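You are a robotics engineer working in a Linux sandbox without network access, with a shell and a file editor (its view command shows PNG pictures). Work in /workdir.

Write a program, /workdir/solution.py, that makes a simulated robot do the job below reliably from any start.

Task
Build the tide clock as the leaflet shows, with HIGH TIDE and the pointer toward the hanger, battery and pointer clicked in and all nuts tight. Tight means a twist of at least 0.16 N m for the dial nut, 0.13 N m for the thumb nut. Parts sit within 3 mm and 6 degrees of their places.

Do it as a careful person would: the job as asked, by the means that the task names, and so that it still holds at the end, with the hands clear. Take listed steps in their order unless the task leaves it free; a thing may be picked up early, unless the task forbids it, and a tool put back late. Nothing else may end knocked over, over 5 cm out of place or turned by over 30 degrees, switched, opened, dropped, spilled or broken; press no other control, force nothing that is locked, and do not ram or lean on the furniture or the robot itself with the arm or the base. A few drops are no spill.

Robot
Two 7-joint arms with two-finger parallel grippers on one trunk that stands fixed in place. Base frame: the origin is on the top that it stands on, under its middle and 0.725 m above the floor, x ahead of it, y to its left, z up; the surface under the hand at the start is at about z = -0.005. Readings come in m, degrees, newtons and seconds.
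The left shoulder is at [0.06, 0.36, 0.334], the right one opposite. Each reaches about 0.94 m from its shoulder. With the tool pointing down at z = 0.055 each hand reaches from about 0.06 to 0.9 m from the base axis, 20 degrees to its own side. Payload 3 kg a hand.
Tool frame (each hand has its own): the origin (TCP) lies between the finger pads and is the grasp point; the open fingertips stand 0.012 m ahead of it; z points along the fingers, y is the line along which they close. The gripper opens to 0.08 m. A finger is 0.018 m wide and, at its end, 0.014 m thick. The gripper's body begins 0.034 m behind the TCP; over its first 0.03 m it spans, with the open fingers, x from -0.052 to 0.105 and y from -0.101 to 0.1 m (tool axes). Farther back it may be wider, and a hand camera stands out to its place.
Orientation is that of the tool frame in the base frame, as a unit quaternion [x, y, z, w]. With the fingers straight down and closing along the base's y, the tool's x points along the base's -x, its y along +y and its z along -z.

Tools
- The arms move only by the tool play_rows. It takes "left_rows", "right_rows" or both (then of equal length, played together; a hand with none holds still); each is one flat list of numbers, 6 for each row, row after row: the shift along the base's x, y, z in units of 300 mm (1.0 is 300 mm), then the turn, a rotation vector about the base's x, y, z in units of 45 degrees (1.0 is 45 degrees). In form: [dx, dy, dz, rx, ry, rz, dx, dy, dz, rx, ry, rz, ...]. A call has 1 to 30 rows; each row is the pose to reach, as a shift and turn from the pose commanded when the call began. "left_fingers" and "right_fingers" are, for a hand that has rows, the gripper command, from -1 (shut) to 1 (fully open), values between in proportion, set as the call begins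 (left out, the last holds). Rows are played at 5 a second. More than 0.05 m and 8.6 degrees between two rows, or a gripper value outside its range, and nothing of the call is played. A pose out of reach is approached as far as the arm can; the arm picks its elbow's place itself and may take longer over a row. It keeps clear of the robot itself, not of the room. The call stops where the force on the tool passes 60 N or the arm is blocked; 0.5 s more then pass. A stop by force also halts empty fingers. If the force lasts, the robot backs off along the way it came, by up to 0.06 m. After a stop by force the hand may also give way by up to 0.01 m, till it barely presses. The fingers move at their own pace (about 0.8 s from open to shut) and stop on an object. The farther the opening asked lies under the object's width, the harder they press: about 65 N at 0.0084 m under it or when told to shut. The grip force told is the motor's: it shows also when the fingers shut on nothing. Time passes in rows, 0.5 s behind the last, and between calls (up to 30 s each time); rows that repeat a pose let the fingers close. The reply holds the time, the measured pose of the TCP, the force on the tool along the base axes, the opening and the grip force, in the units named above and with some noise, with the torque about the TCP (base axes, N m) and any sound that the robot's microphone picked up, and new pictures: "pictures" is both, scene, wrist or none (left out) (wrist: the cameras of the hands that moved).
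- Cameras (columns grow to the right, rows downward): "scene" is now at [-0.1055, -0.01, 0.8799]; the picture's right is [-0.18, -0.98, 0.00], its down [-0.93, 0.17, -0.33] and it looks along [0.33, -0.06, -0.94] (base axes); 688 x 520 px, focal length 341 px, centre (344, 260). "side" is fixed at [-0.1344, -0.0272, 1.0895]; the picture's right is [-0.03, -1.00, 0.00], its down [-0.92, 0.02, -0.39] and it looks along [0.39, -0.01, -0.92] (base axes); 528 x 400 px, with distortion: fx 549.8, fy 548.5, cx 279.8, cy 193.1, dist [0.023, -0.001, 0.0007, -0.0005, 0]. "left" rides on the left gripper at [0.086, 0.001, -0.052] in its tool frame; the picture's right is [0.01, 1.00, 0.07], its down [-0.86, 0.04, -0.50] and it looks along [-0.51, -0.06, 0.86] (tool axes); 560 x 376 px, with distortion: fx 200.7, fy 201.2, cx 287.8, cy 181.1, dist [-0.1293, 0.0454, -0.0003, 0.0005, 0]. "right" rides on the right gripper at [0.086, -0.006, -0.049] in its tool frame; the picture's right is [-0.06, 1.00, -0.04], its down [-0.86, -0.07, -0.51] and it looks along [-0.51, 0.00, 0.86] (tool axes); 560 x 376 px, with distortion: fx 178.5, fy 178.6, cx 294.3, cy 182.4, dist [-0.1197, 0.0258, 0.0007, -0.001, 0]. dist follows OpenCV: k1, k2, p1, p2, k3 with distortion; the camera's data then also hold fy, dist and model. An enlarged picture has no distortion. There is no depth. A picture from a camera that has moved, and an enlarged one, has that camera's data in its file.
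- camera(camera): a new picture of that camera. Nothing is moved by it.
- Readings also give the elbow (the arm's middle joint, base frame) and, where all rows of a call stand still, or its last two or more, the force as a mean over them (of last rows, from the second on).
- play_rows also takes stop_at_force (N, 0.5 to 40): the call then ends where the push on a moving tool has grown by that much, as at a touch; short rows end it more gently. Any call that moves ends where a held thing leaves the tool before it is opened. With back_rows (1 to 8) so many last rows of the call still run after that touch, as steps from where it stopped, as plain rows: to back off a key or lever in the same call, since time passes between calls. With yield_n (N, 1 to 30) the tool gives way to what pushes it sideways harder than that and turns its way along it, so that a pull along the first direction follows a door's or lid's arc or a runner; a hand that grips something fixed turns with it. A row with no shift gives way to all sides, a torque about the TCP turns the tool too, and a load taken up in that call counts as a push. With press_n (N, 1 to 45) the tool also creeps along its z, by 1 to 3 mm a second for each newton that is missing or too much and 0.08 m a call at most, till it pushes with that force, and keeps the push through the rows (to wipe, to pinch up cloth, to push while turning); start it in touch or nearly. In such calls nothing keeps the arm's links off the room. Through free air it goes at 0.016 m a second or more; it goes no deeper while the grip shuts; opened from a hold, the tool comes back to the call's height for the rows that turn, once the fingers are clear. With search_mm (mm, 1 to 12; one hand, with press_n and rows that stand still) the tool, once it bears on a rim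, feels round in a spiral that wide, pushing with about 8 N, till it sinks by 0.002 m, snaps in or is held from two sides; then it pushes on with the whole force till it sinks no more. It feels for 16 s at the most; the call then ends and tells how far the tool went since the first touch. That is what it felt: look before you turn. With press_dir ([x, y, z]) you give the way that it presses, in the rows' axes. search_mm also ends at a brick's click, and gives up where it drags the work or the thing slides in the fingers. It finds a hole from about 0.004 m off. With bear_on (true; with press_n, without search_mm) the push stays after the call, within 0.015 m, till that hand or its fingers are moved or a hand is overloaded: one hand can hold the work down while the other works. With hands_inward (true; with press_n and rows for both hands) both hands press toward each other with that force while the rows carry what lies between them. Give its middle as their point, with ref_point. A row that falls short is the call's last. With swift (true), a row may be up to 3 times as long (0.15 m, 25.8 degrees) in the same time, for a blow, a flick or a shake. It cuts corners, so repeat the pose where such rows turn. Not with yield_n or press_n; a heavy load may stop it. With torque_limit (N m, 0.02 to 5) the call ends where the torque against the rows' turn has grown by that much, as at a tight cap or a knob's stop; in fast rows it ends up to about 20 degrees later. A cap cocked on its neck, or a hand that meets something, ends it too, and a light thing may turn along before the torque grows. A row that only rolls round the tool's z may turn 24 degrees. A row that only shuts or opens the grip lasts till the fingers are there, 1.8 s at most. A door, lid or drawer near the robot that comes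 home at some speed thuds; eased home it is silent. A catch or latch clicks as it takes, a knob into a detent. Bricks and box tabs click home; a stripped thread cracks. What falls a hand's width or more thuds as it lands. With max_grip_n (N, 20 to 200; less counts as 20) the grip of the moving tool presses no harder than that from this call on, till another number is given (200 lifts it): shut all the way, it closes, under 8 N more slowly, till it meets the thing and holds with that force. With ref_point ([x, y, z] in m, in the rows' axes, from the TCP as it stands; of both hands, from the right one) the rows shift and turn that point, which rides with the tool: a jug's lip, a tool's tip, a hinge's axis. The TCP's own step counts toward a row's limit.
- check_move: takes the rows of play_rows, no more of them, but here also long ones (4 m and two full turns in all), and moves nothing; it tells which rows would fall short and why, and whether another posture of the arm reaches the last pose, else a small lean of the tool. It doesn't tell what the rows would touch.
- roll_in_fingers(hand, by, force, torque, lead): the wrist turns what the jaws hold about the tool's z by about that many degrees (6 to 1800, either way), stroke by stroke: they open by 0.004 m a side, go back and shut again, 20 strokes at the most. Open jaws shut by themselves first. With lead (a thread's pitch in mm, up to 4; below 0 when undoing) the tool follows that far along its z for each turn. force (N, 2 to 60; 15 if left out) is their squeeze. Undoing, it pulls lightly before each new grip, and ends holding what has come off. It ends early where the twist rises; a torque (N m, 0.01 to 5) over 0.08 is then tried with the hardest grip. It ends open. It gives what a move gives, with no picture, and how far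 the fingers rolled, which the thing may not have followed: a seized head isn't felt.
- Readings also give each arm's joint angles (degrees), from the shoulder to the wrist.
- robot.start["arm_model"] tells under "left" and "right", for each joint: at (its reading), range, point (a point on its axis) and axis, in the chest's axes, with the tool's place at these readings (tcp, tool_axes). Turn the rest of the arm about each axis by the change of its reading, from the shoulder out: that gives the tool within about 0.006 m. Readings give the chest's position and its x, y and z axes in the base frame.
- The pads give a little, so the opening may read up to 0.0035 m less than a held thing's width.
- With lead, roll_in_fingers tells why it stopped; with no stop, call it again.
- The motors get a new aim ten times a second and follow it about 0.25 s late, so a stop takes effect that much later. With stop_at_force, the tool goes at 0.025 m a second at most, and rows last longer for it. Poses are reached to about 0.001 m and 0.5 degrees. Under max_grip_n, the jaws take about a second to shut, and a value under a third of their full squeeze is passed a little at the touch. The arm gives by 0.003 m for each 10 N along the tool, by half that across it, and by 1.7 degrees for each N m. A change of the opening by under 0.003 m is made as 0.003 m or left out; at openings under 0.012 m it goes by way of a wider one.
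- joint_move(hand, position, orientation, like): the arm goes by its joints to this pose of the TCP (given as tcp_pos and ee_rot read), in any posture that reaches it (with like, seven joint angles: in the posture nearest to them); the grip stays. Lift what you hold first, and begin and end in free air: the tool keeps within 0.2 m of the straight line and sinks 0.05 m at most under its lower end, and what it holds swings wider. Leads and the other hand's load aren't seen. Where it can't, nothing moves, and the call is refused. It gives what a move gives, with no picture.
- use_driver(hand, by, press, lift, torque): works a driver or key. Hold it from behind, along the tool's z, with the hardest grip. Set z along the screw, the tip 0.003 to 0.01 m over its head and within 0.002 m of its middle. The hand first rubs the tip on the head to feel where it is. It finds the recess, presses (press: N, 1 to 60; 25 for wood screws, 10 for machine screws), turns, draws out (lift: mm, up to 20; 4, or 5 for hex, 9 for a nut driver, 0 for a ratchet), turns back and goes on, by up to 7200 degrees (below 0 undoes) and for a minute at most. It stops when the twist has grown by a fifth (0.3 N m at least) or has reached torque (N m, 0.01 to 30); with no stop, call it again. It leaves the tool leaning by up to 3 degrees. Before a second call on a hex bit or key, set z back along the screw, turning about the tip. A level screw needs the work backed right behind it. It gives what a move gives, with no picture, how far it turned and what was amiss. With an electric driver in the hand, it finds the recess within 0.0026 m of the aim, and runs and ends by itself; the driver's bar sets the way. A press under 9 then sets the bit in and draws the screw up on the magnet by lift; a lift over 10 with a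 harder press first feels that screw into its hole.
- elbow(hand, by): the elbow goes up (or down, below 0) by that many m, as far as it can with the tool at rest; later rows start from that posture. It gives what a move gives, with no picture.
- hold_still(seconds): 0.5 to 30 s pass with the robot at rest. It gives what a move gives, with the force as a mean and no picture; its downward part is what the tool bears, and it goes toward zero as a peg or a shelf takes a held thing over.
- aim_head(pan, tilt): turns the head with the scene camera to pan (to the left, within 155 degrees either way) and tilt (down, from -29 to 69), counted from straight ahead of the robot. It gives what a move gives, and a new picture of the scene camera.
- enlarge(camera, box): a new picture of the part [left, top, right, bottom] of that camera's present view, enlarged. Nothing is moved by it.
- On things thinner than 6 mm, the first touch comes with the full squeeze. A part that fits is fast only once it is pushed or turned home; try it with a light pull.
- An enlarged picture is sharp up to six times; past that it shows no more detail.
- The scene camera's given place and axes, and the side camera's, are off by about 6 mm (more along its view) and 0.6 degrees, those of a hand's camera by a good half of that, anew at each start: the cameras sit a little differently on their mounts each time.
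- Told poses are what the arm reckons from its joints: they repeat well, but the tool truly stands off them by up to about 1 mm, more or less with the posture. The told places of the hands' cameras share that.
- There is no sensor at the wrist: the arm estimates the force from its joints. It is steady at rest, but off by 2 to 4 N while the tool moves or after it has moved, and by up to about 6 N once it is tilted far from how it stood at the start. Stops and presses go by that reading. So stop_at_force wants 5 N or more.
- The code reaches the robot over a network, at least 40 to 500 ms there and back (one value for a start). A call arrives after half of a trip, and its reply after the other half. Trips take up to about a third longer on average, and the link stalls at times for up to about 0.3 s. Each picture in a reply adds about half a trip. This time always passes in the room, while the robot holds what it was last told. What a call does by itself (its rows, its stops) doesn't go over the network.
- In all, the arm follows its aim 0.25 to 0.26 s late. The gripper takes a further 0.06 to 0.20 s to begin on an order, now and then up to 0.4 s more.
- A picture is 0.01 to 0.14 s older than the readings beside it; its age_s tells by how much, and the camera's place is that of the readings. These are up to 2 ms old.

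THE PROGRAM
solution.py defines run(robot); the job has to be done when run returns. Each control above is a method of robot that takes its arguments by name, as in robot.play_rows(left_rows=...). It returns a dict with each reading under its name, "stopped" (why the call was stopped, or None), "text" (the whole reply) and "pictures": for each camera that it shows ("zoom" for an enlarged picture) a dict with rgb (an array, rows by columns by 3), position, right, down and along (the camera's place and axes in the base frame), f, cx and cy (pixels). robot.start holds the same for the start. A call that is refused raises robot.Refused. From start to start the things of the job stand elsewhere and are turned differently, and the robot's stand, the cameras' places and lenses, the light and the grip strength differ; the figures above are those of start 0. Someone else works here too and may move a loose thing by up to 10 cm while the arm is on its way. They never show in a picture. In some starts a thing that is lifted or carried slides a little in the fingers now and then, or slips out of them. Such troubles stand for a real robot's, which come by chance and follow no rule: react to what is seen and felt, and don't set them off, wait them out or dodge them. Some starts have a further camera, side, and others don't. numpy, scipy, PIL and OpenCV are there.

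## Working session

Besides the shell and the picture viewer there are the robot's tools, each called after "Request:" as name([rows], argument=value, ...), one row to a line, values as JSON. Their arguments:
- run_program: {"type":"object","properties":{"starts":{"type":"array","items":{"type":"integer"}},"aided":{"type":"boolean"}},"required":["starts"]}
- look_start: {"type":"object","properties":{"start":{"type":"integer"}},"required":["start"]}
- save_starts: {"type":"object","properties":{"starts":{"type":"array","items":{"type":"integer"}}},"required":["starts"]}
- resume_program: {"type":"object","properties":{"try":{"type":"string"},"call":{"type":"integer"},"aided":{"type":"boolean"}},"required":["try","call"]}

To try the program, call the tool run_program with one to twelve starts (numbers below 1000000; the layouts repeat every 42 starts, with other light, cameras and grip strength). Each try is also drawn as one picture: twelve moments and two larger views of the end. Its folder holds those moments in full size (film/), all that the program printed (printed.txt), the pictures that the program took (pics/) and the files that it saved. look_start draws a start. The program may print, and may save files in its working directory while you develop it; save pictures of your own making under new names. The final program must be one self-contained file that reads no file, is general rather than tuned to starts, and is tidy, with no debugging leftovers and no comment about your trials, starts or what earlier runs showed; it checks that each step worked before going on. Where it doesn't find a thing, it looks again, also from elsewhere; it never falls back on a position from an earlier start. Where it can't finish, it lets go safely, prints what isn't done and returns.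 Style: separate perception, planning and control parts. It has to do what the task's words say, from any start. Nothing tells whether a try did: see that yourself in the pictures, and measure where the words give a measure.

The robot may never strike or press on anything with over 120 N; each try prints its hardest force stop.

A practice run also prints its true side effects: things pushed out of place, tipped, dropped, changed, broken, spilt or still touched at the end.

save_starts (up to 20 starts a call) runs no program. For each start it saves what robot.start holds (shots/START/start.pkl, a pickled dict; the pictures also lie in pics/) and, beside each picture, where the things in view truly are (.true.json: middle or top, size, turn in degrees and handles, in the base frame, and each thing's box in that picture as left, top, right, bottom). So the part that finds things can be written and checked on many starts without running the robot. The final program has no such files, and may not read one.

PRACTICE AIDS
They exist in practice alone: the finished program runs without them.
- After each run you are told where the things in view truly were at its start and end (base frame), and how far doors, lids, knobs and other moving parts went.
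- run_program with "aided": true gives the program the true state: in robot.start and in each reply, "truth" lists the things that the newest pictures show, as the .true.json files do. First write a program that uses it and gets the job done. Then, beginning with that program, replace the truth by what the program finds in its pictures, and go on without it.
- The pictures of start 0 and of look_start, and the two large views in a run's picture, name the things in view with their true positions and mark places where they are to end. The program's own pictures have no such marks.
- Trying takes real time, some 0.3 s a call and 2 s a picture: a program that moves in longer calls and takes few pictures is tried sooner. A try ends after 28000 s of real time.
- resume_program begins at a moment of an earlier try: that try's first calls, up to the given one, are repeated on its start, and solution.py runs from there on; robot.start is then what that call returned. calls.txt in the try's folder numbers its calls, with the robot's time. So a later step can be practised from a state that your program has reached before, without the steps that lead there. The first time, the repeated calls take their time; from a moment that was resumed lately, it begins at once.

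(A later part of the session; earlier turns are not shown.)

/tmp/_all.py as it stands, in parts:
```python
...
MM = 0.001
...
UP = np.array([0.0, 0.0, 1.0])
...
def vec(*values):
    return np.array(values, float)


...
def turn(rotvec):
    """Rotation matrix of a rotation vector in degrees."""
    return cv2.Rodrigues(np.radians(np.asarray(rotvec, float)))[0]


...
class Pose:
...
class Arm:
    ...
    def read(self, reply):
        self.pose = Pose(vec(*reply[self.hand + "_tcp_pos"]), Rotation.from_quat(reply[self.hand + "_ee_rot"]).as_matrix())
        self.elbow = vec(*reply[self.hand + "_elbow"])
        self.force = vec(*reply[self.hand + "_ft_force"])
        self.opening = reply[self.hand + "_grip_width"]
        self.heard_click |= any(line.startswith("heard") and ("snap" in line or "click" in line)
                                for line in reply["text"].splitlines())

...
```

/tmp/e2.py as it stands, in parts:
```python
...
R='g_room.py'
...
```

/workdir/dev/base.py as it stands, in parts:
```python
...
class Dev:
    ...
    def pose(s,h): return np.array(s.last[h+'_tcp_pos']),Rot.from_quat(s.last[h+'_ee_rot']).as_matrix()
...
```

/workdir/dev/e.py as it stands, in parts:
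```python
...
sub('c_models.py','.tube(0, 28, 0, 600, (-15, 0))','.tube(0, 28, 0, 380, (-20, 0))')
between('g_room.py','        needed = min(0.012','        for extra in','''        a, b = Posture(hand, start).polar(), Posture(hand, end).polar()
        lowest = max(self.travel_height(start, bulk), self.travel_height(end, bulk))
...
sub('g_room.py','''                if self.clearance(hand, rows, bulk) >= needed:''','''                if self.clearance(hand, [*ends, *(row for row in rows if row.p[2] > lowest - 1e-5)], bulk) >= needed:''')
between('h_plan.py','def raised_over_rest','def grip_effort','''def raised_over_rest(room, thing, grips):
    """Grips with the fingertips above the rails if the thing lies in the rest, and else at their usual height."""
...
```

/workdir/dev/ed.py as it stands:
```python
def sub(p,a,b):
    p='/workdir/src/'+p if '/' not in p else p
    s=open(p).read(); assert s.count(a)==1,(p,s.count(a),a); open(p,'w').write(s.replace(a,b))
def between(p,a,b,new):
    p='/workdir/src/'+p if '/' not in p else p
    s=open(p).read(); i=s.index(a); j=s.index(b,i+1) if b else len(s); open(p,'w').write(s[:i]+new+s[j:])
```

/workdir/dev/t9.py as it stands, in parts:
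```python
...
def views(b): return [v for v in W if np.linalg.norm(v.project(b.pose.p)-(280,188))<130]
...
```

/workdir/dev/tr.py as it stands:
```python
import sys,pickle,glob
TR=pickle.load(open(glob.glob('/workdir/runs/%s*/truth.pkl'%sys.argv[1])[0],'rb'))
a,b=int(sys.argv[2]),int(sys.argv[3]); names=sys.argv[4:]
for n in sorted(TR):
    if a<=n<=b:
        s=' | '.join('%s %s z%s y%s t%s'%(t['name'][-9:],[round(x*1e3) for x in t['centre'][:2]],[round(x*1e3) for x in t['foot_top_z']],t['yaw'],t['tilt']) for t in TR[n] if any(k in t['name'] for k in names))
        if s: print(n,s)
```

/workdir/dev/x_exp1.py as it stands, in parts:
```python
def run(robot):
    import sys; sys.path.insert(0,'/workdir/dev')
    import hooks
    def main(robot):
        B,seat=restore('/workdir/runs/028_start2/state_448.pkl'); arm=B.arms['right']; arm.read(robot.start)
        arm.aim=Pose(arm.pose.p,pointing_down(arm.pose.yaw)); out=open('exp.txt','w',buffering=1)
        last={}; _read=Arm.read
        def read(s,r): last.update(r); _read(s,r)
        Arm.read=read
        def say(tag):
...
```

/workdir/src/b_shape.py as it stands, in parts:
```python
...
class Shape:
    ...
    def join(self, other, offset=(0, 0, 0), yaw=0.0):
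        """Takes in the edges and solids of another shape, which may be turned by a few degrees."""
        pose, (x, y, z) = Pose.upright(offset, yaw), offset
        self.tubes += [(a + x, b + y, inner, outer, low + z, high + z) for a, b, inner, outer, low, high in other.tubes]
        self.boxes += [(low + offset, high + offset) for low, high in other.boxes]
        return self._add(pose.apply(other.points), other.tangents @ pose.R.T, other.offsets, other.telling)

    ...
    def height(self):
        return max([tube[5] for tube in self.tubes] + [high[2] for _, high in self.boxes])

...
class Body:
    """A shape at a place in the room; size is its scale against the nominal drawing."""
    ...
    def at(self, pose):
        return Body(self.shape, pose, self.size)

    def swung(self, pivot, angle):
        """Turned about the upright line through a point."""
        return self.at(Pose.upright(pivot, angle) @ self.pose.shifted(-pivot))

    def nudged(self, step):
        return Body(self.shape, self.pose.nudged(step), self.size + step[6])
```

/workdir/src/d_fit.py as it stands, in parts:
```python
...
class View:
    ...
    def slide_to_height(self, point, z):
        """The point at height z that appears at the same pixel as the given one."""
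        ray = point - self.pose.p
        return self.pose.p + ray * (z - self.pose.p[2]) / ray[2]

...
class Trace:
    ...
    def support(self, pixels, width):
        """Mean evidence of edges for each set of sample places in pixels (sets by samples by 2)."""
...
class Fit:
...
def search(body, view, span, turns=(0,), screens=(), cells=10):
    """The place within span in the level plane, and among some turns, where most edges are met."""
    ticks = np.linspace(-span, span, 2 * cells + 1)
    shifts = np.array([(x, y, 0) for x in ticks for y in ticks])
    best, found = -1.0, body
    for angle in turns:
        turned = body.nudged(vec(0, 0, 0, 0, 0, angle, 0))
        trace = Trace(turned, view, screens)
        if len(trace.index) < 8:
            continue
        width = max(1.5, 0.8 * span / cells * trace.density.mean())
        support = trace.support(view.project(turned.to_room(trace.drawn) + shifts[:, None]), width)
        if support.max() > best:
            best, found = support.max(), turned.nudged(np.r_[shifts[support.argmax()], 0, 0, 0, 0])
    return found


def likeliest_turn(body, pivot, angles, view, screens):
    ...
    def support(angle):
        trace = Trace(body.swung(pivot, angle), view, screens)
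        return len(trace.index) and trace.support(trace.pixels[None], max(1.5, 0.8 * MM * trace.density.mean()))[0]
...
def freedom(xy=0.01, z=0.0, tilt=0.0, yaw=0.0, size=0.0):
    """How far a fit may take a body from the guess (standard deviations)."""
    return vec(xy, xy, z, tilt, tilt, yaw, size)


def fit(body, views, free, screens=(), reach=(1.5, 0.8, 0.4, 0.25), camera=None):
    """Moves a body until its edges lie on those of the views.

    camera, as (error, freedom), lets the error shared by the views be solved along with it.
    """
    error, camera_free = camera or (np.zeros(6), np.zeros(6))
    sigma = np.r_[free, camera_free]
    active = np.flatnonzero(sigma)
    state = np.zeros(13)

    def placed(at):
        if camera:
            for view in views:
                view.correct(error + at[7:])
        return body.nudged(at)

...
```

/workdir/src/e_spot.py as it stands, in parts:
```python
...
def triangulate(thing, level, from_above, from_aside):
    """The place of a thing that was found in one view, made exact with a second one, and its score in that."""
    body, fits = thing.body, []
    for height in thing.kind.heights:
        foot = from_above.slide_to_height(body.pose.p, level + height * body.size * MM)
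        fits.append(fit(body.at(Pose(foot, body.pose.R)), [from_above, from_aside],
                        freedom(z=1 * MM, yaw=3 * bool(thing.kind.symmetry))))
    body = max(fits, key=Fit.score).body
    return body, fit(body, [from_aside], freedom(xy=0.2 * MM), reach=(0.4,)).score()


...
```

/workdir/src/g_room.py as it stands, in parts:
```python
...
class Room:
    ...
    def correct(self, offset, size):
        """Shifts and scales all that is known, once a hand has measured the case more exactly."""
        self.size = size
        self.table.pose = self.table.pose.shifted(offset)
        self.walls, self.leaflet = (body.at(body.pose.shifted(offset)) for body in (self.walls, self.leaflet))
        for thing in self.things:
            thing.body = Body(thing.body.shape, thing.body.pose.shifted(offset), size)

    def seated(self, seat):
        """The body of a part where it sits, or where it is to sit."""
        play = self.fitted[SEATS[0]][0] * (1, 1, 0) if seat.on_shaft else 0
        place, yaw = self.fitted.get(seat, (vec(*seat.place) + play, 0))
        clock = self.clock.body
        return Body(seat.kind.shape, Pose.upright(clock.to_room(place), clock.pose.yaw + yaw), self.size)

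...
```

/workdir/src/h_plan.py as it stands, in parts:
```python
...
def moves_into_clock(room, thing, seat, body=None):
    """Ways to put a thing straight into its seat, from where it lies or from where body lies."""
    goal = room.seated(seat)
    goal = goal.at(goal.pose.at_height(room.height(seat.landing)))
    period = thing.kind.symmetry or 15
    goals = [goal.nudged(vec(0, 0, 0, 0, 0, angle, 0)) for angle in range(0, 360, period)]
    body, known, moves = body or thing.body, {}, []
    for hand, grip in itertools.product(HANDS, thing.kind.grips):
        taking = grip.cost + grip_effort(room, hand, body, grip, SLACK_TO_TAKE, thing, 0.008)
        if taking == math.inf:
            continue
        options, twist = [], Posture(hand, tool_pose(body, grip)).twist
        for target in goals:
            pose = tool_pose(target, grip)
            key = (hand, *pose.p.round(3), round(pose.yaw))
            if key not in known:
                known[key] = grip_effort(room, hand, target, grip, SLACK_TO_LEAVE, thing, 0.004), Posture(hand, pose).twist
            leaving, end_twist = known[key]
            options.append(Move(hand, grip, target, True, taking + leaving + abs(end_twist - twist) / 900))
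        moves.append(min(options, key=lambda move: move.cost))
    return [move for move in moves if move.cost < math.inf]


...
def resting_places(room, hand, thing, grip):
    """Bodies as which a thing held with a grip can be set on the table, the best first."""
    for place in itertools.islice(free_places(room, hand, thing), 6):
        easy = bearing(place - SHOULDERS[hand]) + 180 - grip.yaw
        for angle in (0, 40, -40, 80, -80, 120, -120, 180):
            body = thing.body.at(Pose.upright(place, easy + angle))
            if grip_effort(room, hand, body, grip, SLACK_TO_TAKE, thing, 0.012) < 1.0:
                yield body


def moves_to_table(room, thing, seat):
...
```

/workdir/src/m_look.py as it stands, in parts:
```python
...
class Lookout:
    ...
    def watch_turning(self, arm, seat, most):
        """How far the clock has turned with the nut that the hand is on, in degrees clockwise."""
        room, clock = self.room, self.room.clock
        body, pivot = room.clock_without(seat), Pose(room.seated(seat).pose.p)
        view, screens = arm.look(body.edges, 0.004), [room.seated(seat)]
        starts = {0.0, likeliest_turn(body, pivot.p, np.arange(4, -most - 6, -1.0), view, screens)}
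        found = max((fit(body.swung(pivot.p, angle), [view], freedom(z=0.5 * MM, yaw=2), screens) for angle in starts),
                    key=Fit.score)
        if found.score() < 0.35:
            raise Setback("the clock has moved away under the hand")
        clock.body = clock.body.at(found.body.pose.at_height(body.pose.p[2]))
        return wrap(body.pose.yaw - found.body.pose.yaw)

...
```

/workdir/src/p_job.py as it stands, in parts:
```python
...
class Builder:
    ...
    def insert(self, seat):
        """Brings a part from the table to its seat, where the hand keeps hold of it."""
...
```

```bash
cd /workdir && W=150 ./lg 030_start3 448 480 all; python dev/tr.py 030_start3 448 480 thumb case | cut -c1-200
```

```text
448  616   . enlarge right
448  616   watch_turning case [389.3 9.9 -8.6] yaw-25.6 d [0.5 -1.9 -0.1] sc0.58 n443 ERR[1.0 -0.3 -1.6] y0.4
448  616   watch_turning case [389.3 10.0 -8.6] yaw-25.6 d [1.0 -0.7 -0.1] sc0.57 n442 ERR[1.0 -0.3 -1.6] y0.4
448  616   = watch_turning -0.70
448  616   = run_stroke False gap 2.38
448  616 >> run_stroke  first thumb nut real910
449  620   . play_ r 15 [454.0 -19.5 67.7] F [0.1 0.7 0.2] Tz 0.0 w29.9 
450  622   . play_ r 1 [454.1 -19.5 67.8] F [0.4 0.7 0.3] Tz 0.01 w20.9 
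451  622   . enlarge right
451  622   gauge_nut case [389.2 10.0 -8.5] yaw-25.6 d [-0.2 0.1 0.0] sc0.24 n145 ERR[0.8 -1.2 -1.5] y0.4
451  622   gauge_nut thumb nut [454.4 -21.1 49.2] yaw-25.6 d [0.0 0.0 -0.2] sc0.24 n74 ERR[0.4 -1.1 0.2]
451  622   gauge_nut thumb nut [454.4 -21.1 48.9] yaw-25.6 d [0.0 0.0 0.5] sc0.28 n74 ERR[0.4 -1.1 -0.1]
451  622   gauge_nut thumb nut [454.4 -21.1 50.3] yaw-25.6 d [0.0 0.0 -0.1] sc0.17 n74 ERR[0.4 -1.1 1.3]
451  622   = gauge_nut 1.84
452  623   . play_ r 1 [454.1 -19.4 67.8] F [-1.7 -0.9 6.1] Tz 0.03 w20.9 
453  625   . play_ r 7 [453.7 -19.9 67.3] F [-3.5 -0.4 4.3] Tz 0.03 w20.9 
454  625   . enlarge right
454  625   watch_turning case [388.9 12.1 -7.9] yaw-26.2 d [-0.4 2.1 0.6] sc0.58 n426 ERR[0.5 0.8 -0.9] y-0.2
454  625   watch_turning case [389.6 12.8 -8.4] yaw-26.0 d [-0.8 0.6 0.1] sc0.52 n425 ERR[1.3 1.5 -1.4] y-0.0
454  625   = watch_turning 0.62
455  628   . play_ r 6 [453.9 -19.6 67.0] F [-1.1 0.8 4.7] Tz 0.07 w20.9 
456  628   . enlarge right
456  628   watch_turning case [389.4 10.3 -8.5] yaw-26.0 d [0.5 -1.7 -0.0] sc0.60 n445 ERR[1.1 0.1 -1.5] y0.0
456  628   watch_turning case [389.4 10.3 -8.6] yaw-25.9 d [1.1 -0.7 -0.1] sc0.60 n446 ERR[1.1 0.0 -1.6] y0.1
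456  628   = watch_turning -0.20
456  628   = run_stroke False gap 1.47
456  628 >> run_stroke  first thumb nut real937
457  633   . play_ r 15 [454.3 -19.0 66.6] F [-0.5 0.0 0.8] Tz 0.04 w29.9 
458  634   . play_ r 1 [454.5 -19.1 66.8] F [-0.3 -0.7 1.3] Tz 0.05 w20.9 
459  634   . enlarge right
459  634   gauge_nut case [388.5 11.2 -8.5] yaw-26.0 d [-1.0 0.9 0.0] sc0.34 n136 ERR[-0.2 0.1 -1.5] y-1.0
459  634   gauge_nut thumb nut [453.5 -20.5 48.5] yaw-26.0 d [0.0 0.0 0.0] sc0.28 n76 ERR[-0.5 -0.5 -0.5]
459  634   gauge_nut thumb nut [453.5 -20.5 47.4] yaw-26.0 d [0.0 0.0 -0.1] sc0.31 n77 ERR[-0.5 -0.5 -1.6]
459  634   gauge_nut thumb nut [453.5 -20.5 49.4] yaw-26.0 d [0.0 0.0 -0.1] sc0.17 n76 ERR[-0.5 -0.5 0.4]
459  634   = gauge_nut 0.42
460  635   . play_ r 1 [454.5 -19.1 66.8] F [-2.1 -2.1 6.7] Tz 0.05 w20.9 
461  637   . play_ r 7 [453.8 -19.5 66.4] F [-1.6 -1.8 5.4] Tz -0.01 w20.8 
462  637   . enlarge right
462  637   watch_turning case [389.5 10.4 -8.6] yaw-25.6 d [0.0 0.1 -0.0] sc0.12 n423 ERR[-18.7 -25.5 -1.6] y24.4
462  637   watch_turning case [408.6 37.5 -8.2] yaw-51.1 d [-1.3 1.9 0.3] sc0.54 n392 ERR[0.5 1.7 -1.2] y-1.1
462  637   = watch_turning 25.11
462  637   = run_stroke True gap 0.66
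462  637 >> tighten  first thumb nut real956
463  641   . play_ r 9 [454.2 -19.2 66.3] F [0.1 0.4 0.5] Tz 0.04 w29.8 
464  642   . play_ r 1 [454.2 -19.2 66.3] F [-1.0 -1.6 2.7] Tz -0.04 w20.8 
465  643   . play_ r 4 [454.3 -19.1 66.2] F [-5.5 -7.8 22.4] Tz 0.04 w20.8 
466  645   . play_ r 4 [454.1 -19.1 65.9] F [-5.2 -11.9 38.4] Tz 0.0 w20.8 
467  646   . play_ r 2 [454.2 -19.0 65.6] F [-4.3 -12.8 43.3] Tz -0.02 w20.8 
468  647   . play_ r 1 [455.2 -18.8 62.7] F [1.6 -10.4 33.0] Tz 0.24 w19.8 
469  647   . enlarge right
469  647   watch_turning case [406.2 37.2 -8.1] yaw-51.1 d [-2.4 -0.4 0.4] sc0.59 n386 ERR[-1.9 1.3 -1.1] y-1.1
469  647   watch_turning case [406.2 37.2 -8.2] yaw-50.4 d [-1.4 0.5 0.3] sc0.65 n387 ERR[-1.9 1.3 -1.2] y-0.4
469  647   = watch_turning -0.65
470  649   . play_ r 5 [455.5 -18.1 66.1] F [0.3 0.3 -0.2] Tz -0.08 w29.7 
471  650   . play_ r 1 [455.4 -18.0 66.0] F [0.4 1.4 -0.1] Tz -0.04 w19.7 
472  651   . play_ r 1 [454.7 -18.0 65.8] F [-2.1 -0.8 1.5] Tz 0.21 w19.7 
473  651   . enlarge right
473  651   watch_turning case [406.8 37.6 -8.7] yaw-51.1 d [0.6 0.4 -0.2] sc0.11 n457 ERR[-10.1 -5.4 -1.7] y8.9
473  651   watch_turning case [415.4 43.2 -8.3] yaw-59.6 d [-0.1 -0.5 0.2] sc0.63 n448 ERR[-1.5 0.2 -1.3] y0.4
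473  651   = watch_turning 9.19
473  651   = tighten True
474  652   . play_ r 1 [454.8 -18.0 65.8] F [-1.3 0.0 -0.4] Tz 0.02 w19.7 
475  653   . play_ r 1 [454.8 -18.1 65.7] F [0.1 -0.4 -0.3] Tz 0.02 w24.8 
476  654   . play_ r 2 [455.1 -17.8 107.9] F [-0.7 1.1 0.2] Tz 0.02 w24.8 
477  654   . enlarge right
477  654   track_clock case [415.8 43.4 -8.2] yaw-59.6 d [-0.3 0.2 0.3] sc0.64 n592 ERR[-1.1 0.4 -1.2] y0.4
478  654   . enlarge right
478  654   inspect case [415.8 43.4 -8.2] yaw-59.6 d [-0.3 0.2 0.3] sc0.64 n592 ERR[-1.1 0.4 -1.2] y0.4
478  654   inspect thumb nut [452.8 -19.1 47.3] yaw-59.6 d [-0.1 -0.1 0.0] sc0.61 n90 ERR[-0.2 0.9 -0.7]
478  654 >> fit_part second thumb nut real996
478  654 >> choose thumb nut second thumb nut real996
479  654   . check right ok
479  654 >> study  thumb nut   real997
480  654   . check right ok
448 lock case [398, 30] z[-7, 62] y-26.0 t0 | thumb nut [218, -32] z[-7, 7] y66.0 t0 | thumb nut [454, -21] z[49, 63] y99.0 t0
449 lock case [398, 30] z[-7, 62] y-26.0 t0 | thumb nut [218, -32] z[-7, 7] y66.0 t0 | thumb nut [454, -21] z[49, 63] y99.0 t0
450 lock case [398, 31] z[-7, 62] y-26.0 t0 | thumb nut [218, -32] z[-7, 7] y66.0 t0 | thumb nut [454, -20] z[49, 63] y99.0 t0
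451 lock case [398, 31] z[-7, 62] y-26.0 t0 | thumb nut [218, -32] z[-7, 7] y66.0 t0 | thumb nut [454, -20] z[49, 63] y99.0 t0
452 lock case [398, 31] z[-7, 62] y-26.0 t0 | thumb nut [218, -32] z[-7, 7] y66.0 t0 | thumb nut [454, -20] z[49, 63] y99.0 t0
453 lock case [398, 31] z[-7, 62] y-26.0 t0 | thumb nut [218, -32] z[-7, 7] y66.0 t0 | thumb nut [454, -20] z[49, 63] y-51.0 t0
454 lock case [398, 31] z[-7, 62] y-26.0 t0 | thumb nut [218, -32] z[-7, 7] y66.0 t0 | thumb nut [454, -20] z[49, 63] y-51.0 t0
455 lock case [398, 30] z[-7, 62] y-26.0 t0 | thumb nut [218, -32] z[-7, 7] y66.0 t0 | thumb nut [454, -20] z[49, 62] y-171.0 t0
456 lock case [398, 30] z[-7, 62] y-26.0 t0 | thumb nut [218, -32] z[-7, 7] y66.0 t0 | thumb nut [454, -20] z[49, 62] y-171.0 t0
457 lock case [398, 30] z[-7, 62] y-26.0 t0 | thumb nut [218, -32] z[-7, 7] y66.0 t0 | thumb nut [454, -20] z[49, 62] y-172.0 t0
458 lock case [398, 31] z[-7, 62] y-25.0 t0 | thumb nut [218, -32] z[-7, 7] y66.0 t0 | thumb nut [454, -20] z[49, 62] y-172.0 t0
459 lock case [398, 31] z[-7, 62] y-25.0 t0 | thumb nut [218, -32] z[-7, 7] y66.0 t0 | thumb nut [454, -20] z[49, 62] y-172.0 t0
460 lock case [398, 31] z[-7, 62] y-25.0 t0 | thumb nut [218, -32] z[-7, 7] y66.0 t0 | thumb nut [454, -20] z[49, 62] y-172.0 t0
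461 lock case [425, 50] z[-7, 62] y-50.0 t0 | thumb nut [218, -32] z[-7, 7] y66.0 t0 | thumb nut [454, -20] z[48, 62] y43.0 t0
462 lock case [425, 50] z[-7, 62] y-50.0 t0 | thumb nut [218, -32] z[-7, 7] y66.0 t0 | thumb nut [454, -20] z[48, 62] y43.0 t0
463 lock case [425, 50] z[-7, 62] y-50.0 t0 | thumb nut [218, -32] z[-7, 7] y66.0 t0 | thumb nut [454, -20] z[48, 62] y44.0 t0
464 lock case [425, 50] z[-7, 62] y-50.0 t0 | thumb nut [218, -32] z[-7, 7] y66.0 t0 | thumb nut [454, -20] z[48, 62] y44.0 t0
465 lock case [425, 50] z[-7, 62] y-50.0 t0 | thumb nut [218, -32] z[-7, 7] y66.0 t0 | thumb nut [454, -20] z[48, 62] y44.0 t0
466 lock case [425, 50] z[-7, 62] y-50.0 t0 | thumb nut [218, -32] z[-7, 7] y66.0 t0 | thumb nut [454, -20] z[48, 62] y44.0 t0
467 lock case [425, 50] z[-7, 62] y-50.0 t0 | thumb nut [218, -32] z[-7, 7] y66.0 t0 | thumb nut [454, -20] z[48, 62] y44.0 t0
468 lock case [425, 50] z[-7, 62] y-50.0 t0 | thumb nut [218, -32] z[-7, 7] y66.0 t0 | thumb nut [454, -20] z[48, 62] y44.0 t0
469 lock case [425, 50] z[-7, 62] y-50.0 t0 | thumb nut [218, -32] z[-7, 7] y66.0 t0 | thumb nut [454, -20] z[48, 62] y44.0 t0
470 lock case [425, 50] z[-7, 62] y-50.0 t0 | thumb nut [218, -32] z[-7, 7] y66.0 t0 | thumb nut [454, -20] z[48, 62] y44.0 t0
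471 lock case [425, 50] z[-7, 62] y-50.0 t0 | thumb nut [218, -32] z[-7, 7] y66.0 t0 | thumb nut [454, -20] z[48, 62] y44.0 t0
472 lock case [436, 54] z[-7, 62] y-60.0 t0 | thumb nut [218, -32] z[-7, 7] y66.0 t0 | thumb nut [453, -20] z[48, 62] y35.0 t0
473 lock case [436, 54] z[-7, 62] y-60.0 t0 | thumb nut [218, -32] z[-7, 7] y66.0 t0 | thumb nut [453, -20] z[48, 62] y35.0 t0
474 lock case [436, 54] z[-7, 62] y-60.0 t0 | thumb nut [218, -32] z[-7, 7] y66.0 t0 | thumb nut [453, -20] z[48, 62] y35.0 t0
475 lock case [436, 54] z[-7, 62] y-60.0 t0 | thumb nut [218, -32] z[-7, 7] y66.0 t0 | thumb nut [453, -20] z[48, 62] y35.0 t0
476 lock case [436, 54] z[-7, 62] y-60.0 t0 | thumb nut [218, -32] z[-7, 7] y66.0 t0 | thumb nut [453, -20] z[48, 62] y35.0 t0
477 lock case [436, 54] z[-7, 62] y-60.0 t0 | thumb nut [218, -32] z[-7, 7] y66.0 t0 | thumb nut [453, -20] z[48, 62] y35.0 t0
478 lock case [436, 54] z[-7, 62] y-60.0 t0 | thumb nut [218, -32] z[-7, 7] y66.0 t0 | thumb nut [453, -20] z[48, 62] y35.0 t0
479 lock case [436, 54] z[-7, 62] y-60.0 t0 | thumb nut [218, -32] z[-7, 7] y66.0 t0 | thumb nut [453, -20] z[48, 62] y35.0 t0
480 lock case [436, 54] z[-7, 62] y-60.0 t0 | thumb nut [218, -32] z[-7, 7] y66.0 t0 | thumb nut [453, -20] z[48, 62] y35.0 t0
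```

```bash
cd /workdir && W=150 ./lg 030_start11 328 363 all | grep -v "check\|enlarge"; python dev/tr.py 030_start11 332 363 pointer case | cut -c1-200 | awk 'NR%1==0' | uniq -f1
```

```text
328  429   . play_ r 1 [344.1 195.3 23.3] F [-0.2 -1.2 -0.4] Tz 0.08 w22.0 
329  431   . play_ r 7 [344.5 195.0 5.8] F [0.6 -0.6 -0.7] Tz -0.09 w22.0 
330  432   . play_ r 1 [344.5 195.1 6.0] F [0.5 -0.7 -0.4] Tz -0.1 w12.4 
331  433   . play_ r 4 [344.6 195.6 90.6] F [0.9 -0.4 0.4] Tz -0.11 w12.4 
331  433 >> bring_over  pointer real620
333  437   . play_ r 17 [399.2 -4.5 94.0] F [-0.3 -0.6 0.7] Tz -0.14 w12.4 
334  437   track_clock case [399.4 -4.7 -9.5] yaw71.9 d [0.3 -0.2 -0.3] sc0.72 n387 ERR[-0.9 0.2 0.5] y-0.1
335  437   line_up pointer [399.6 -4.3 78.7] yaw72.6 tilt0.2 d [0.3 0.2 0.5] sc0.88 n81 ERR[0.2 0.0 0.7] y-0.4 truetilt1
335  437   line_up pointer [399.2 -4.1 79.0] yaw72.7 tilt2.3 d [-1.2 0.4 0.8] sc0.90 n81 ERR[-0.2 0.2 1.0] y-0.3 truetilt1
335  437   line_up movement [400.0 -4.2 -3.0] yaw71.6 d [0.1 0.2 0.0] sc0.88 n12 ERR[0.1 0.4 -0.0] y0.6
335  437 >> lower_into  pointer real628
336  440   . play_ r 2 [399.1 -4.4 66.8] F [-0.1 0.3 -0.5] Tz 0.04 w12.4 
337  443   . play_ r 17 [399.9 -3.9 56.6] F [-0.1 -0.3 1.1] Tz -0.04 w12.4 stopped in row 13 (right hand): FORCE
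338  444   . play_ r 1 [399.9 -3.9 56.6] F [-1.4 -1.8 6.1] Tz -0.04 w12.4 
338  444   landed at 47.48 off [0.4 0.5 1.4]
338  444 >> push_home   real639
339  445   . play_ r 1 [400.0 -3.9 56.5] F [-2.2 -2.9 9.2] Tz -0.04 w12.4 
340  446   . play_ r 2 [400.0 -3.9 56.5] F [-1.3 -4.2 13.6] Tz -0.04 w12.4 
341  447   . play_ r 2 [400.0 -3.9 56.5] F [-2.6 -5.7 19.3] Tz -0.04 w12.4 
342  448   . play_ r 2 [400.0 -3.8 56.4] F [-4.1 -7.6 24.7] Tz -0.04 w12.4 
343  449   . play_ r 2 [400.1 -3.8 56.4] F [-5.3 -8.7 29.7] Tz -0.04 w12.4 
344  450   . play_ r 2 [400.2 -3.8 56.3] F [-6.7 -10.3 35.2] Tz -0.04 w12.4 
345  451   . play_ r 2 [400.4 -3.8 56.2] F [-8.4 -9.9 42.7] Tz -0.03 w12.4 
345  451   = push_home False
346  452   . play_ r 1 [400.4 -3.8 56.6] F [0.7 -1.4 3.5] Tz -0.11 w12.4 
347  453   . play_ r 1 [400.3 -3.9 56.0] F [1.8 -0.3 0.8] Tz -0.1 w17.6 
348  454   . play_ r 3 [400.3 -3.5 106.9] F [0.9 0.3 0.6] Tz -0.06 w17.6 
348  454 >> press_in  pointer real661
350  456   . play_ r 1 [400.5 -4.4 92.0] F [0.7 -0.3 0.0] Tz -0.02 w0.0 
351  457   . play_ r 1 [400.3 -4.3 75.4] F [0.8 -0.2 -0.3] Tz -0.06 w0.0 
352  459   . play_ r 8 [400.7 -3.9 67.4] F [0.0 -0.3 0.8] Tz -0.01 w0.0 stopped in row 8 (right hand): FORCE
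353  460   . play_ r 1 [400.3 -3.7 67.3] F [0.7 -1.0 5.6] Tz 0.03 w0.0 
353  460 >> push_home   real667
354  461   . play_ r 1 [400.6 -3.4 67.3] F [-0.9 -1.7 7.7] Tz 0.04 w0.0 
355  462   . play_ r 2 [400.8 -3.5 67.2] F [-2.1 -1.0 12.5] Tz 0.01 w0.0 
356  463   . play_ r 2 [400.9 -3.5 67.1] F [-2.0 -2.1 17.5] Tz 0.02 w0.0 
357  464   . play_ r 2 [401.0 -3.4 67.0] F [-3.2 -3.5 22.9] Tz 0.01 w0.0 
358  465   . play_ r 2 [401.3 -3.2 66.9] F [-4.2 -4.8 27.8] Tz 0.04 w0.0 
359  466   . play_ r 2 [401.7 -2.7 66.8] F [-3.0 -4.8 31.6] Tz 0.08 w0.0 
360  467   . play_ r 2 [401.8 -2.7 66.0] F [-4.6 -5.9 37.6] Tz 0.03 w0.0 heard: snap
360  467   = push_home True
361  469   . play_ r 3 [399.6 -4.6 106.7] F [0.4 -0.3 -0.8] Tz -0.15 w0.0 
362  469   track_clock case [398.7 -4.8 -9.4] yaw71.5 d [-0.1 -0.3 0.0] sc0.60 n485 ERR[-1.7 0.1 0.6] y-0.5
363  469   inspect case [398.7 -4.8 -9.4] yaw71.5 d [-0.1 -0.3 0.0] sc0.60 n485 ERR[-1.7 0.1 0.6] y-0.5
363  469   inspect pointer [399.6 -4.6 40.0] yaw78.5 d [-0.6 0.4 0.0] sc0.92 n123 ERR[-0.3 -0.2 0.0] y-0.5
363  469 PRINT Setback: the pointer does not sit as it should
363  469 >> free_hands real684
332 lock case [379, 2] z[-10, 61] y72.0 t0 | k pointer [347, 177] z[75, 89] y-174.0 t1
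333 lock case [379, 2] z[-10, 61] y72.0 t0 | k pointer [382, 1] z[78, 93] y73.0 t1
334 lock case [379, 2] z[-10, 61] y72.0 t0 | k pointer [382, 0] z[78, 93] y73.0 t1
335 lock case [379, 2] z[-10, 61] y72.0 t0 | k pointer [382, 1] z[78, 93] y73.0 t1
336 lock case [379, 2] z[-10, 61] y72.0 t0 | k pointer [382, 1] z[51, 66] y72.0 t0
337 lock case [379, 2] z[-10, 61] y72.0 t0 | k pointer [383, 1] z[41, 55] y72.0 t0
343 lock case [379, 2] z[-10, 61] y72.0 t0 | k pointer [383, 2] z[41, 55] y72.0 t0
344 lock case [379, 2] z[-10, 61] y72.0 t0 | k pointer [384, 2] z[40, 55] y72.0 t0
346 lock case [379, 2] z[-10, 61] y72.0 t0 | k pointer [384, 2] z[41, 55] y72.0 t0
347 lock case [379, 2] z[-10, 61] y72.0 t0 | k pointer [382, -2] z[37, 57] y80.0 t5
352 lock case [379, 2] z[-10, 61] y72.0 t0 | k pointer [382, -2] z[41, 55] y79.0 t0
353 lock case [379, 2] z[-10, 61] y72.0 t0 | k pointer [382, -1] z[41, 55] y79.0 t0
357 lock case [379, 2] z[-10, 61] y72.0 t0 | k pointer [382, -1] z[41, 55] y79.0 t1
359 lock case [379, 2] z[-10, 61] y72.0 t0 | k pointer [383, 0] z[41, 55] y79.0 t1
360 lock case [379, 2] z[-10, 61] y72.0 t0 | k pointer [383, 0] z[39, 55] y79.0 t3
361 lock case [379, 2] z[-10, 61] y72.0 t0 | k pointer [382, -1] z[40, 54] y79.0 t0
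```

```bash
cd /workdir && grep -h "heard" runs/030_*/log.txt | sed 's/ q \[[^]]*\]//' | cut -c1-160
```

```text
115  177   . play_ l 9 [426.0 -6.3 36.5] F [0.1 -1.4 -0.7] Tz -0.04 w0.0 heard: snap | stopped in row 9 (left hand): FORCE
360  467   . play_ r 2 [401.8 -2.7 66.0] F [-4.6 -5.9 37.6] Tz 0.03 w0.0 heard: snap
117  205   . play_ r 3 [365.5 92.9 37.5] F [-1.3 -0.3 10.5] Tz -0.16 w0.0 heard: snap
389  595   . play_ l 2 [386.7 78.6 64.3] F [-10.5 8.0 43.3] Tz -0.1 w0.0 heard: snap
114  152   . play_ r 3 [372.4 -39.8 35.4] F [-0.9 -4.2 18.2] Tz 0.16 w0.0 heard: snap
362  421   . play_ l 16 [391.2 -61.2 52.8] F [-0.1 0.4 0.2] Tz 0.06 w11.1 heard: snap | stops so far: 1, the hardest at 60 N | stopped in row 15 (left hand): FO
114  168   . play_ r 2 [384.1 -12.8 38.4] F [-0.5 -0.3 5.2] Tz 0.05 w0.0 heard: snap
342  469   . play_ l 2 [388.9 10.0 56.9] F [-3.2 2.2 10.6] Tz 0.12 w11.8 heard: snap
117  164   . play_ r 2 [447.9 77.1 41.9] F [0.0 -0.7 9.2] Tz -0.02 w0.0 heard: snap
382  472   . play_ r 17 [421.7 77.5 61.3] F [-1.3 -1.0 1.3] Tz 0.1 w12.4 heard: snap | stopped in row 17 (right hand): FORCE
 90  134   . play_ r 2 [252.0 30.7 35.6] F [-2.1 -5.9 8.0] Tz 0.04 w0.0 heard: snap
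 95  167   . play_ r 2 [327.5 127.8 41.2] F [2.2 1.0 4.1] Tz 0.12 w0.0 heard: snap
573  783   . play_ r 2 [348.5 133.2 57.4] F [-4.4 -7.0 15.6] Tz 0.02 w10.8 heard: snap
119  201   . play_ r 2 [336.5 91.1 42.1] F [1.3 -1.8 16.5] Tz -0.08 w0.0 heard: snap
472  655   . play_ r 2 [370.7 86.7 59.0] F [-5.5 -9.6 35.1] Tz -0.2 w11.5 heard: snap
```

```bash
cd /workdir && cp -r src /tmp/src_030 && cat > /tmp/e1.py <<'EOF'
import sys; sys.path.insert(0,'/workdir/dev')
from ed import *
# shape
sub('b_shape.py','''        """Takes in the edges and solids of another shape, which may be turned by a few degrees."""''','''        """Takes in the solids and, as plain ones, the edges of another shape, which may be turned by a few degrees."""''')
sub('b_shape.py','other.tangents @ pose.R.T, other.offsets, other.telling)','other.tangents @ pose.R.T, other.offsets, False)')
between('b_shape.py','    def swung(','',
'''    def nudged(self, step, pivot=None):
        """Shifted by step[:3], turned by step[3:6] about a point or else its origin, and grown by step[6]."""
        lever = np.zeros(3) if pivot is None else self.pose.p - pivot
        return Body(self.shape, self.pose.nudged(step).shifted(turn(step[3:6]) @ lever - lever), self.size + step[6])

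    def swung(self, angle, pivot=None, axis=UP):
        return self.nudged(np.r_[0, 0, 0, angle * axis, 0], pivot)

    def shifted(self, offset):
        return self.at(self.pose.shifted(offset))

    def at_height(self, z):
        return self.at(self.pose.at_height(z))


''')
# fit
sub('d_fit.py','turned = body.nudged(vec(0, 0, 0, 0, 0, angle, 0))','turned = body.swung(angle)')
sub('d_fit.py','turned.nudged(np.r_[shifts[support.argmax()], 0, 0, 0, 0])','turned.shifted(shifts[support.argmax()])')
sub('d_fit.py','body.swung(pivot, angle)','body.swung(angle, pivot)')
sub('d_fit.py','''reach=(1.5, 0.8, 0.4, 0.25), camera=None):
    """Moves a body until its edges lie on those of the views.
''','''reach=(1.5, 0.8, 0.4, 0.25), pivot=None, camera=None):
    """Shifts a body, and turns it about a pivot or else its origin, until its edges lie on those of the views.
''')
sub('d_fit.py','return body.nudged(at)','return body.nudged(at, pivot)')
s=open('/workdir/src/d_fit.py').read().rstrip()+'''


def best_fit(guesses, *args, **options):
    return max((fit(guess, *args, **options) for guess in guesses), key=Fit.score)


'''
open('/workdir/src/d_fit.py','w').write(s)
between('e_spot.py','    body, fits = thing.body, []','    return body, fit(body, [from_aside]','''    body = thing.body
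    feet = [from_above.slide_to_height(body.pose.p, level + height * body.size * MM) for height in thing.kind.heights]
    body = best_fit([body.at(Pose(foot, body.pose.R)) for foot in feet], [from_above, from_aside],
                    freedom(z=1 * MM, yaw=3 * bool(thing.kind.symmetry))).body
''')
sub('h_plan.py','''    goal = room.seated(seat)
    goal = goal.at(goal.pose.at_height(room.height(seat.landing)))
    period = thing.kind.symmetry or 15
    goals = [goal.nudged(vec(0, 0, 0, 0, 0, angle, 0)) for angle in range(0, 360, period)]
''','''    goal = room.seated(seat).at_height(room.height(seat.landing))
    goals = [goal.swung(angle) for angle in range(0, 360, thing.kind.symmetry or 15)]
''')
sub('g_room.py','(body.at(body.pose.shifted(offset)) for body in (self.walls, self.leaflet))','self.walls.shifted(offset), self.leaflet.shifted(offset)')
sub('m_look.py','body.swung(pivot.p, angle)','body.swung(angle, pivot.p)')
EOF
python /tmp/e1.py; for s in 2 3 4 5 8 9 12; do echo == $s; W=140 ./lg 030_start$s | awk '/fit_part ring/{on=1} /fit_part first/{on=0} on' | grep "line_up\|landed\|PRINT\|move \|fit_part" | head -14; done
```

```text
== 2
368  424 >> fit_part ring real625
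373  428   move left clock [ 0.  67.5  6. ] 0 pitch 0.0 cost0.06
385  441   line_up ring [389.7 -60.3 73.9] yaw-6.0 tilt0.5 d [-0.5 0.4 0.4] sc0.88 n170 ERR[-1.3 0.7 -0.1] y-0.0
385  441   line_up ring [389.7 -60.3 73.9] yaw-6.0 tilt0.5 d [0.1 0.4 0.5] sc0.88 n170 ERR[-1.3 0.7 -0.1] y-0.0
385  441   line_up case [390.3 -60.1 -8.5] yaw173.6 d [-0.2 -0.2 0.0] sc0.86 n79 ERR[-0.8 0.6 -0.5] y-0.4
390  452   line_up ring [390.3 -60.6 25.0] yaw-6.9 tilt0.3 d [0.3 -0.1 0.5] sc0.79 n165 ERR[-0.7 0.4 -0.0] y-0.9
390  452   line_up ring [390.3 -60.5 25.0] yaw-6.9 tilt0.3 d [0.3 0.5 0.5] sc0.79 n165 ERR[-0.7 0.5 -0.0] y-0.9
390  452   line_up case [390.5 -60.1 -8.5] yaw173.6 d [0.1 -0.0 0.0] sc0.53 n43 ERR[-0.7 0.6 -0.5] y-0.4
390  452   landed at 34.37 off [-0.2 -0.5 0.4]
== 3
347  473 >> fit_part ring real673
352  478   move left clock [ 0.  67.5  6. ] 0 pitch 0.0 cost0.17
364  492   line_up ring [388.2 9.6 79.7] yaw154.2 tilt0.4 d [0.3 -0.3 0.6] sc0.81 n143 ERR[0.2 0.6 0.7] y0.2
364  492   line_up ring [388.2 9.6 79.7] yaw154.2 tilt0.5 d [-0.3 -0.4 0.6] sc0.81 n143 ERR[0.2 0.6 0.7] y0.2
364  492   line_up case [388.3 10.2 -6.6] yaw-25.8 d [-0.1 0.0 0.0] sc0.77 n63 ERR[-0.1 0.0 0.4] y0.2
369  504   line_up ring [387.8 10.4 29.1] yaw154.4 tilt0.2 d [-0.3 0.7 0.2] sc0.77 n140 ERR[-0.2 0.4 0.1] y0.4
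369  504   line_up ring [387.7 10.5 29.1] yaw154.5 tilt0.2 d [-0.3 -0.5 0.2] sc0.78 n140 ERR[-0.3 0.5 0.1] y0.5
369  504   line_up case [388.4 10.4 -6.6] yaw-25.8 d [0.1 0.1 0.0] sc0.36 n19 ERR[0.0 0.2 0.4] y0.2
369  504   landed at 34.07 off [-0.6 0.1 0.1]
== 4
388  475 >> fit_part ring real663
394  482   move right clock [17.5 65.2  6. ] -15 pitch 0.0 cost0.20
407  498   line_up ring [418.9 76.4 83.7] yaw-113.3 tilt0.1 d [-1.0 -0.3 0.6] sc0.86 n144 ERR[0.9 -0.6 0.7] y-0.3
407  498   line_up ring [418.8 76.3 83.8] yaw-113.2 tilt0.1 d [-0.5 -0.4 0.6] sc0.87 n144 ERR[0.8 -0.7 0.8] y-0.2
407  498   line_up case [420.3 77.3 -5.2] yaw65.6 d [0.1 0.0 0.0] sc0.49 n76 ERR[-1.5 0.1 0.8] y-1.4
415  513   line_up ring [421.2 77.5 33.7] yaw-114.2 tilt0.7 d [-0.2 -0.2 -0.2] sc0.24 n127 ERR[1.2 0.5 6.7] y-1.2 truetilt5
415  513   line_up ring [419.1 76.6 35.0] yaw-114.4 tilt0.7 d [-0.4 -0.4 1.1] sc0.27 n123 ERR[-0.9 -0.4 8.0] y-1.4 truetilt5
415  513   line_up case [419.6 77.3 -5.5] yaw66.0 d [-0.1 -0.1 0.0] sc0.20 n43 ERR[-0.2 1.1 0.5] y-1.0
415  513   landed at 36.31 off [1.6 0.2 2.5]
415  513 PRINT Setback: the ring does not go into its place
437  534 >> fit_part ring real744
442  541   move right clock [-17.5 -65.2   6. ] 165 pitch 0.0 cost0.16
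454  554   line_up ring [417.2 76.4 83.5] yaw68.2 tilt0.1 d [-1.3 -0.5 0.3] sc0.86 n143 ERR[0.2 -0.6 0.5] y0.2
454  554   line_up ring [417.1 76.3 83.5] yaw68.3 tilt0.1 d [-0.8 0.0 0.4] sc0.87 n142 ERR[0.1 -0.7 0.5] y0.3
== 5
== 8
578  787 >> fit_part ring real1206
583  792   move right clock [ 0.  67.5  6. ] 180 pitch 0.0 cost0.08
595  809   line_up ring [348.7 132.0 77.0] yaw70.3 tilt0.0 d [0.2 -0.5 -0.2] sc0.78 n170 ERR[-0.3 0.0 -0.0] y0.3
595  809   line_up ring [348.7 132.0 77.0] yaw70.3 tilt0.0 d [0.2 0.1 -0.2] sc0.78 n170 ERR[-0.3 0.0 -0.0] y0.3
595  809   line_up case [348.2 132.8 -2.4] yaw-109.6 d [-0.1 -0.1 0.0] sc0.79 n77 ERR[-0.2 0.0 -0.4] y0.4
600  823   line_up ring [347.6 133.0 29.7] yaw70.2 tilt0.2 d [-0.1 0.2 0.1] sc0.76 n167 ERR[-0.4 -0.0 -0.3] y0.2
600  823   line_up ring [347.6 133.0 29.7] yaw70.2 tilt0.2 d [-0.1 0.2 0.1] sc0.76 n167 ERR[-0.4 -0.0 -0.3] y0.2
600  823   line_up case [348.0 133.0 -2.4] yaw-109.6 d [-0.2 0.2 0.0] sc0.47 n41 ERR[-0.3 0.3 -0.4] y0.4
600  823   landed at 34.04 off [-0.4 -0.0 0.0]
== 9
477  659 >> fit_part ring real1085
482  664   move right clock [-67.5   0.    6. ] 270 pitch 0.0 cost0.74
494  680   line_up ring [371.6 86.0 81.7] yaw6.4 tilt0.2 d [-0.1 0.6 0.4] sc0.79 n185 ERR[-0.4 -0.0 0.7] y0.4
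494  680   line_up ring [371.6 86.0 81.7] yaw6.3 tilt0.2 d [-0.7 -0.0 0.4] sc0.79 n185 ERR[-0.4 0.0 0.7] y0.3
494  680   line_up case [370.5 85.2 -1.5] yaw-173.2 d [-0.1 -0.3 0.0] sc0.73 n71 ERR[0.0 0.4 0.5] y-0.2
499  693   line_up ring [370.6 85.3 32.3] yaw6.7 tilt0.1 d [0.4 -0.1 -0.1] sc0.75 n173 ERR[-0.4 0.3 0.3] y-0.3
499  693   line_up ring [370.7 85.3 32.3] yaw6.7 tilt0.1 d [-0.1 -0.1 -0.1] sc0.75 n173 ERR[-0.3 0.3 0.3] y-0.3
499  693   line_up case [370.3 85.1 -1.5] yaw-173.2 d [-0.2 -0.2 0.0] sc0.46 n71 ERR[-0.1 0.2 0.5] y-0.2
499  693   landed at 33.71 off [0.3 0.2 -0.3]
== 12
392  596 >> fit_part ring real846
397  601   move left clock [ -0.  -67.5   6. ] 360 pitch 0.0 cost0.08
409  618   line_up ring [385.4 79.8 75.4] yaw-150.3 tilt0.6 d [-0.1 0.3 0.0] sc0.14 n185 ERR[0.4 0.8 0.4] y-0.3 truetilt2
409  618   line_up ring [385.1 79.9 75.6] yaw-148.3 tilt1.3 d [-1.0 -0.2 0.2] sc0.40 n184 ERR[0.1 0.9 0.6] y1.7 truetilt2
409  618   line_up case [386.3 80.4 -6.4] yaw-149.6 d [0.0 0.0 0.0] sc0.60 n70 ERR[-0.0 1.5 -0.4] y-0.6
443  670   line_up ring [386.4 80.7 31.8] yaw-150.4 tilt0.3 d [0.1 -0.1 0.0] sc0.15 n175 ERR[0.4 0.7 9.8] y0.6 truetilt10
443  670   line_up ring [386.2 78.7 31.3] yaw-149.8 tilt1.0 d [-0.1 -0.3 -0.5] sc0.23 n174 ERR[0.2 -1.3 9.3] y1.2 truetilt10
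443  670   line_up case [387.0 80.2 -6.7] yaw-149.6 d [0.1 -0.1 0.0] sc0.26 n35 ERR[0.7 1.3 -0.7] y-0.6
443  670   landed at 38.80 off [-0.6 0.5 4.8]
443  670 PRINT Setback: the ring does not go into its place
469  707 >> fit_part ring real1004
474  720   move right clock [ -0.  -67.5   6. ] 180 pitch 0.0 cost0.12
486  737   line_up ring [386.0 80.8 76.3] yaw-150.8 tilt0.9 d [0.4 -0.2 -0.1] sc0.45 n171 ERR[-0.0 -0.2 -0.7] y-0.8
486  737   line_up ring [386.2 80.3 77.6] yaw-150.0 tilt0.3 d [0.0 0.5 1.3] sc0.83 n174 ERR[0.2 -0.7 0.6] y-0.0
```

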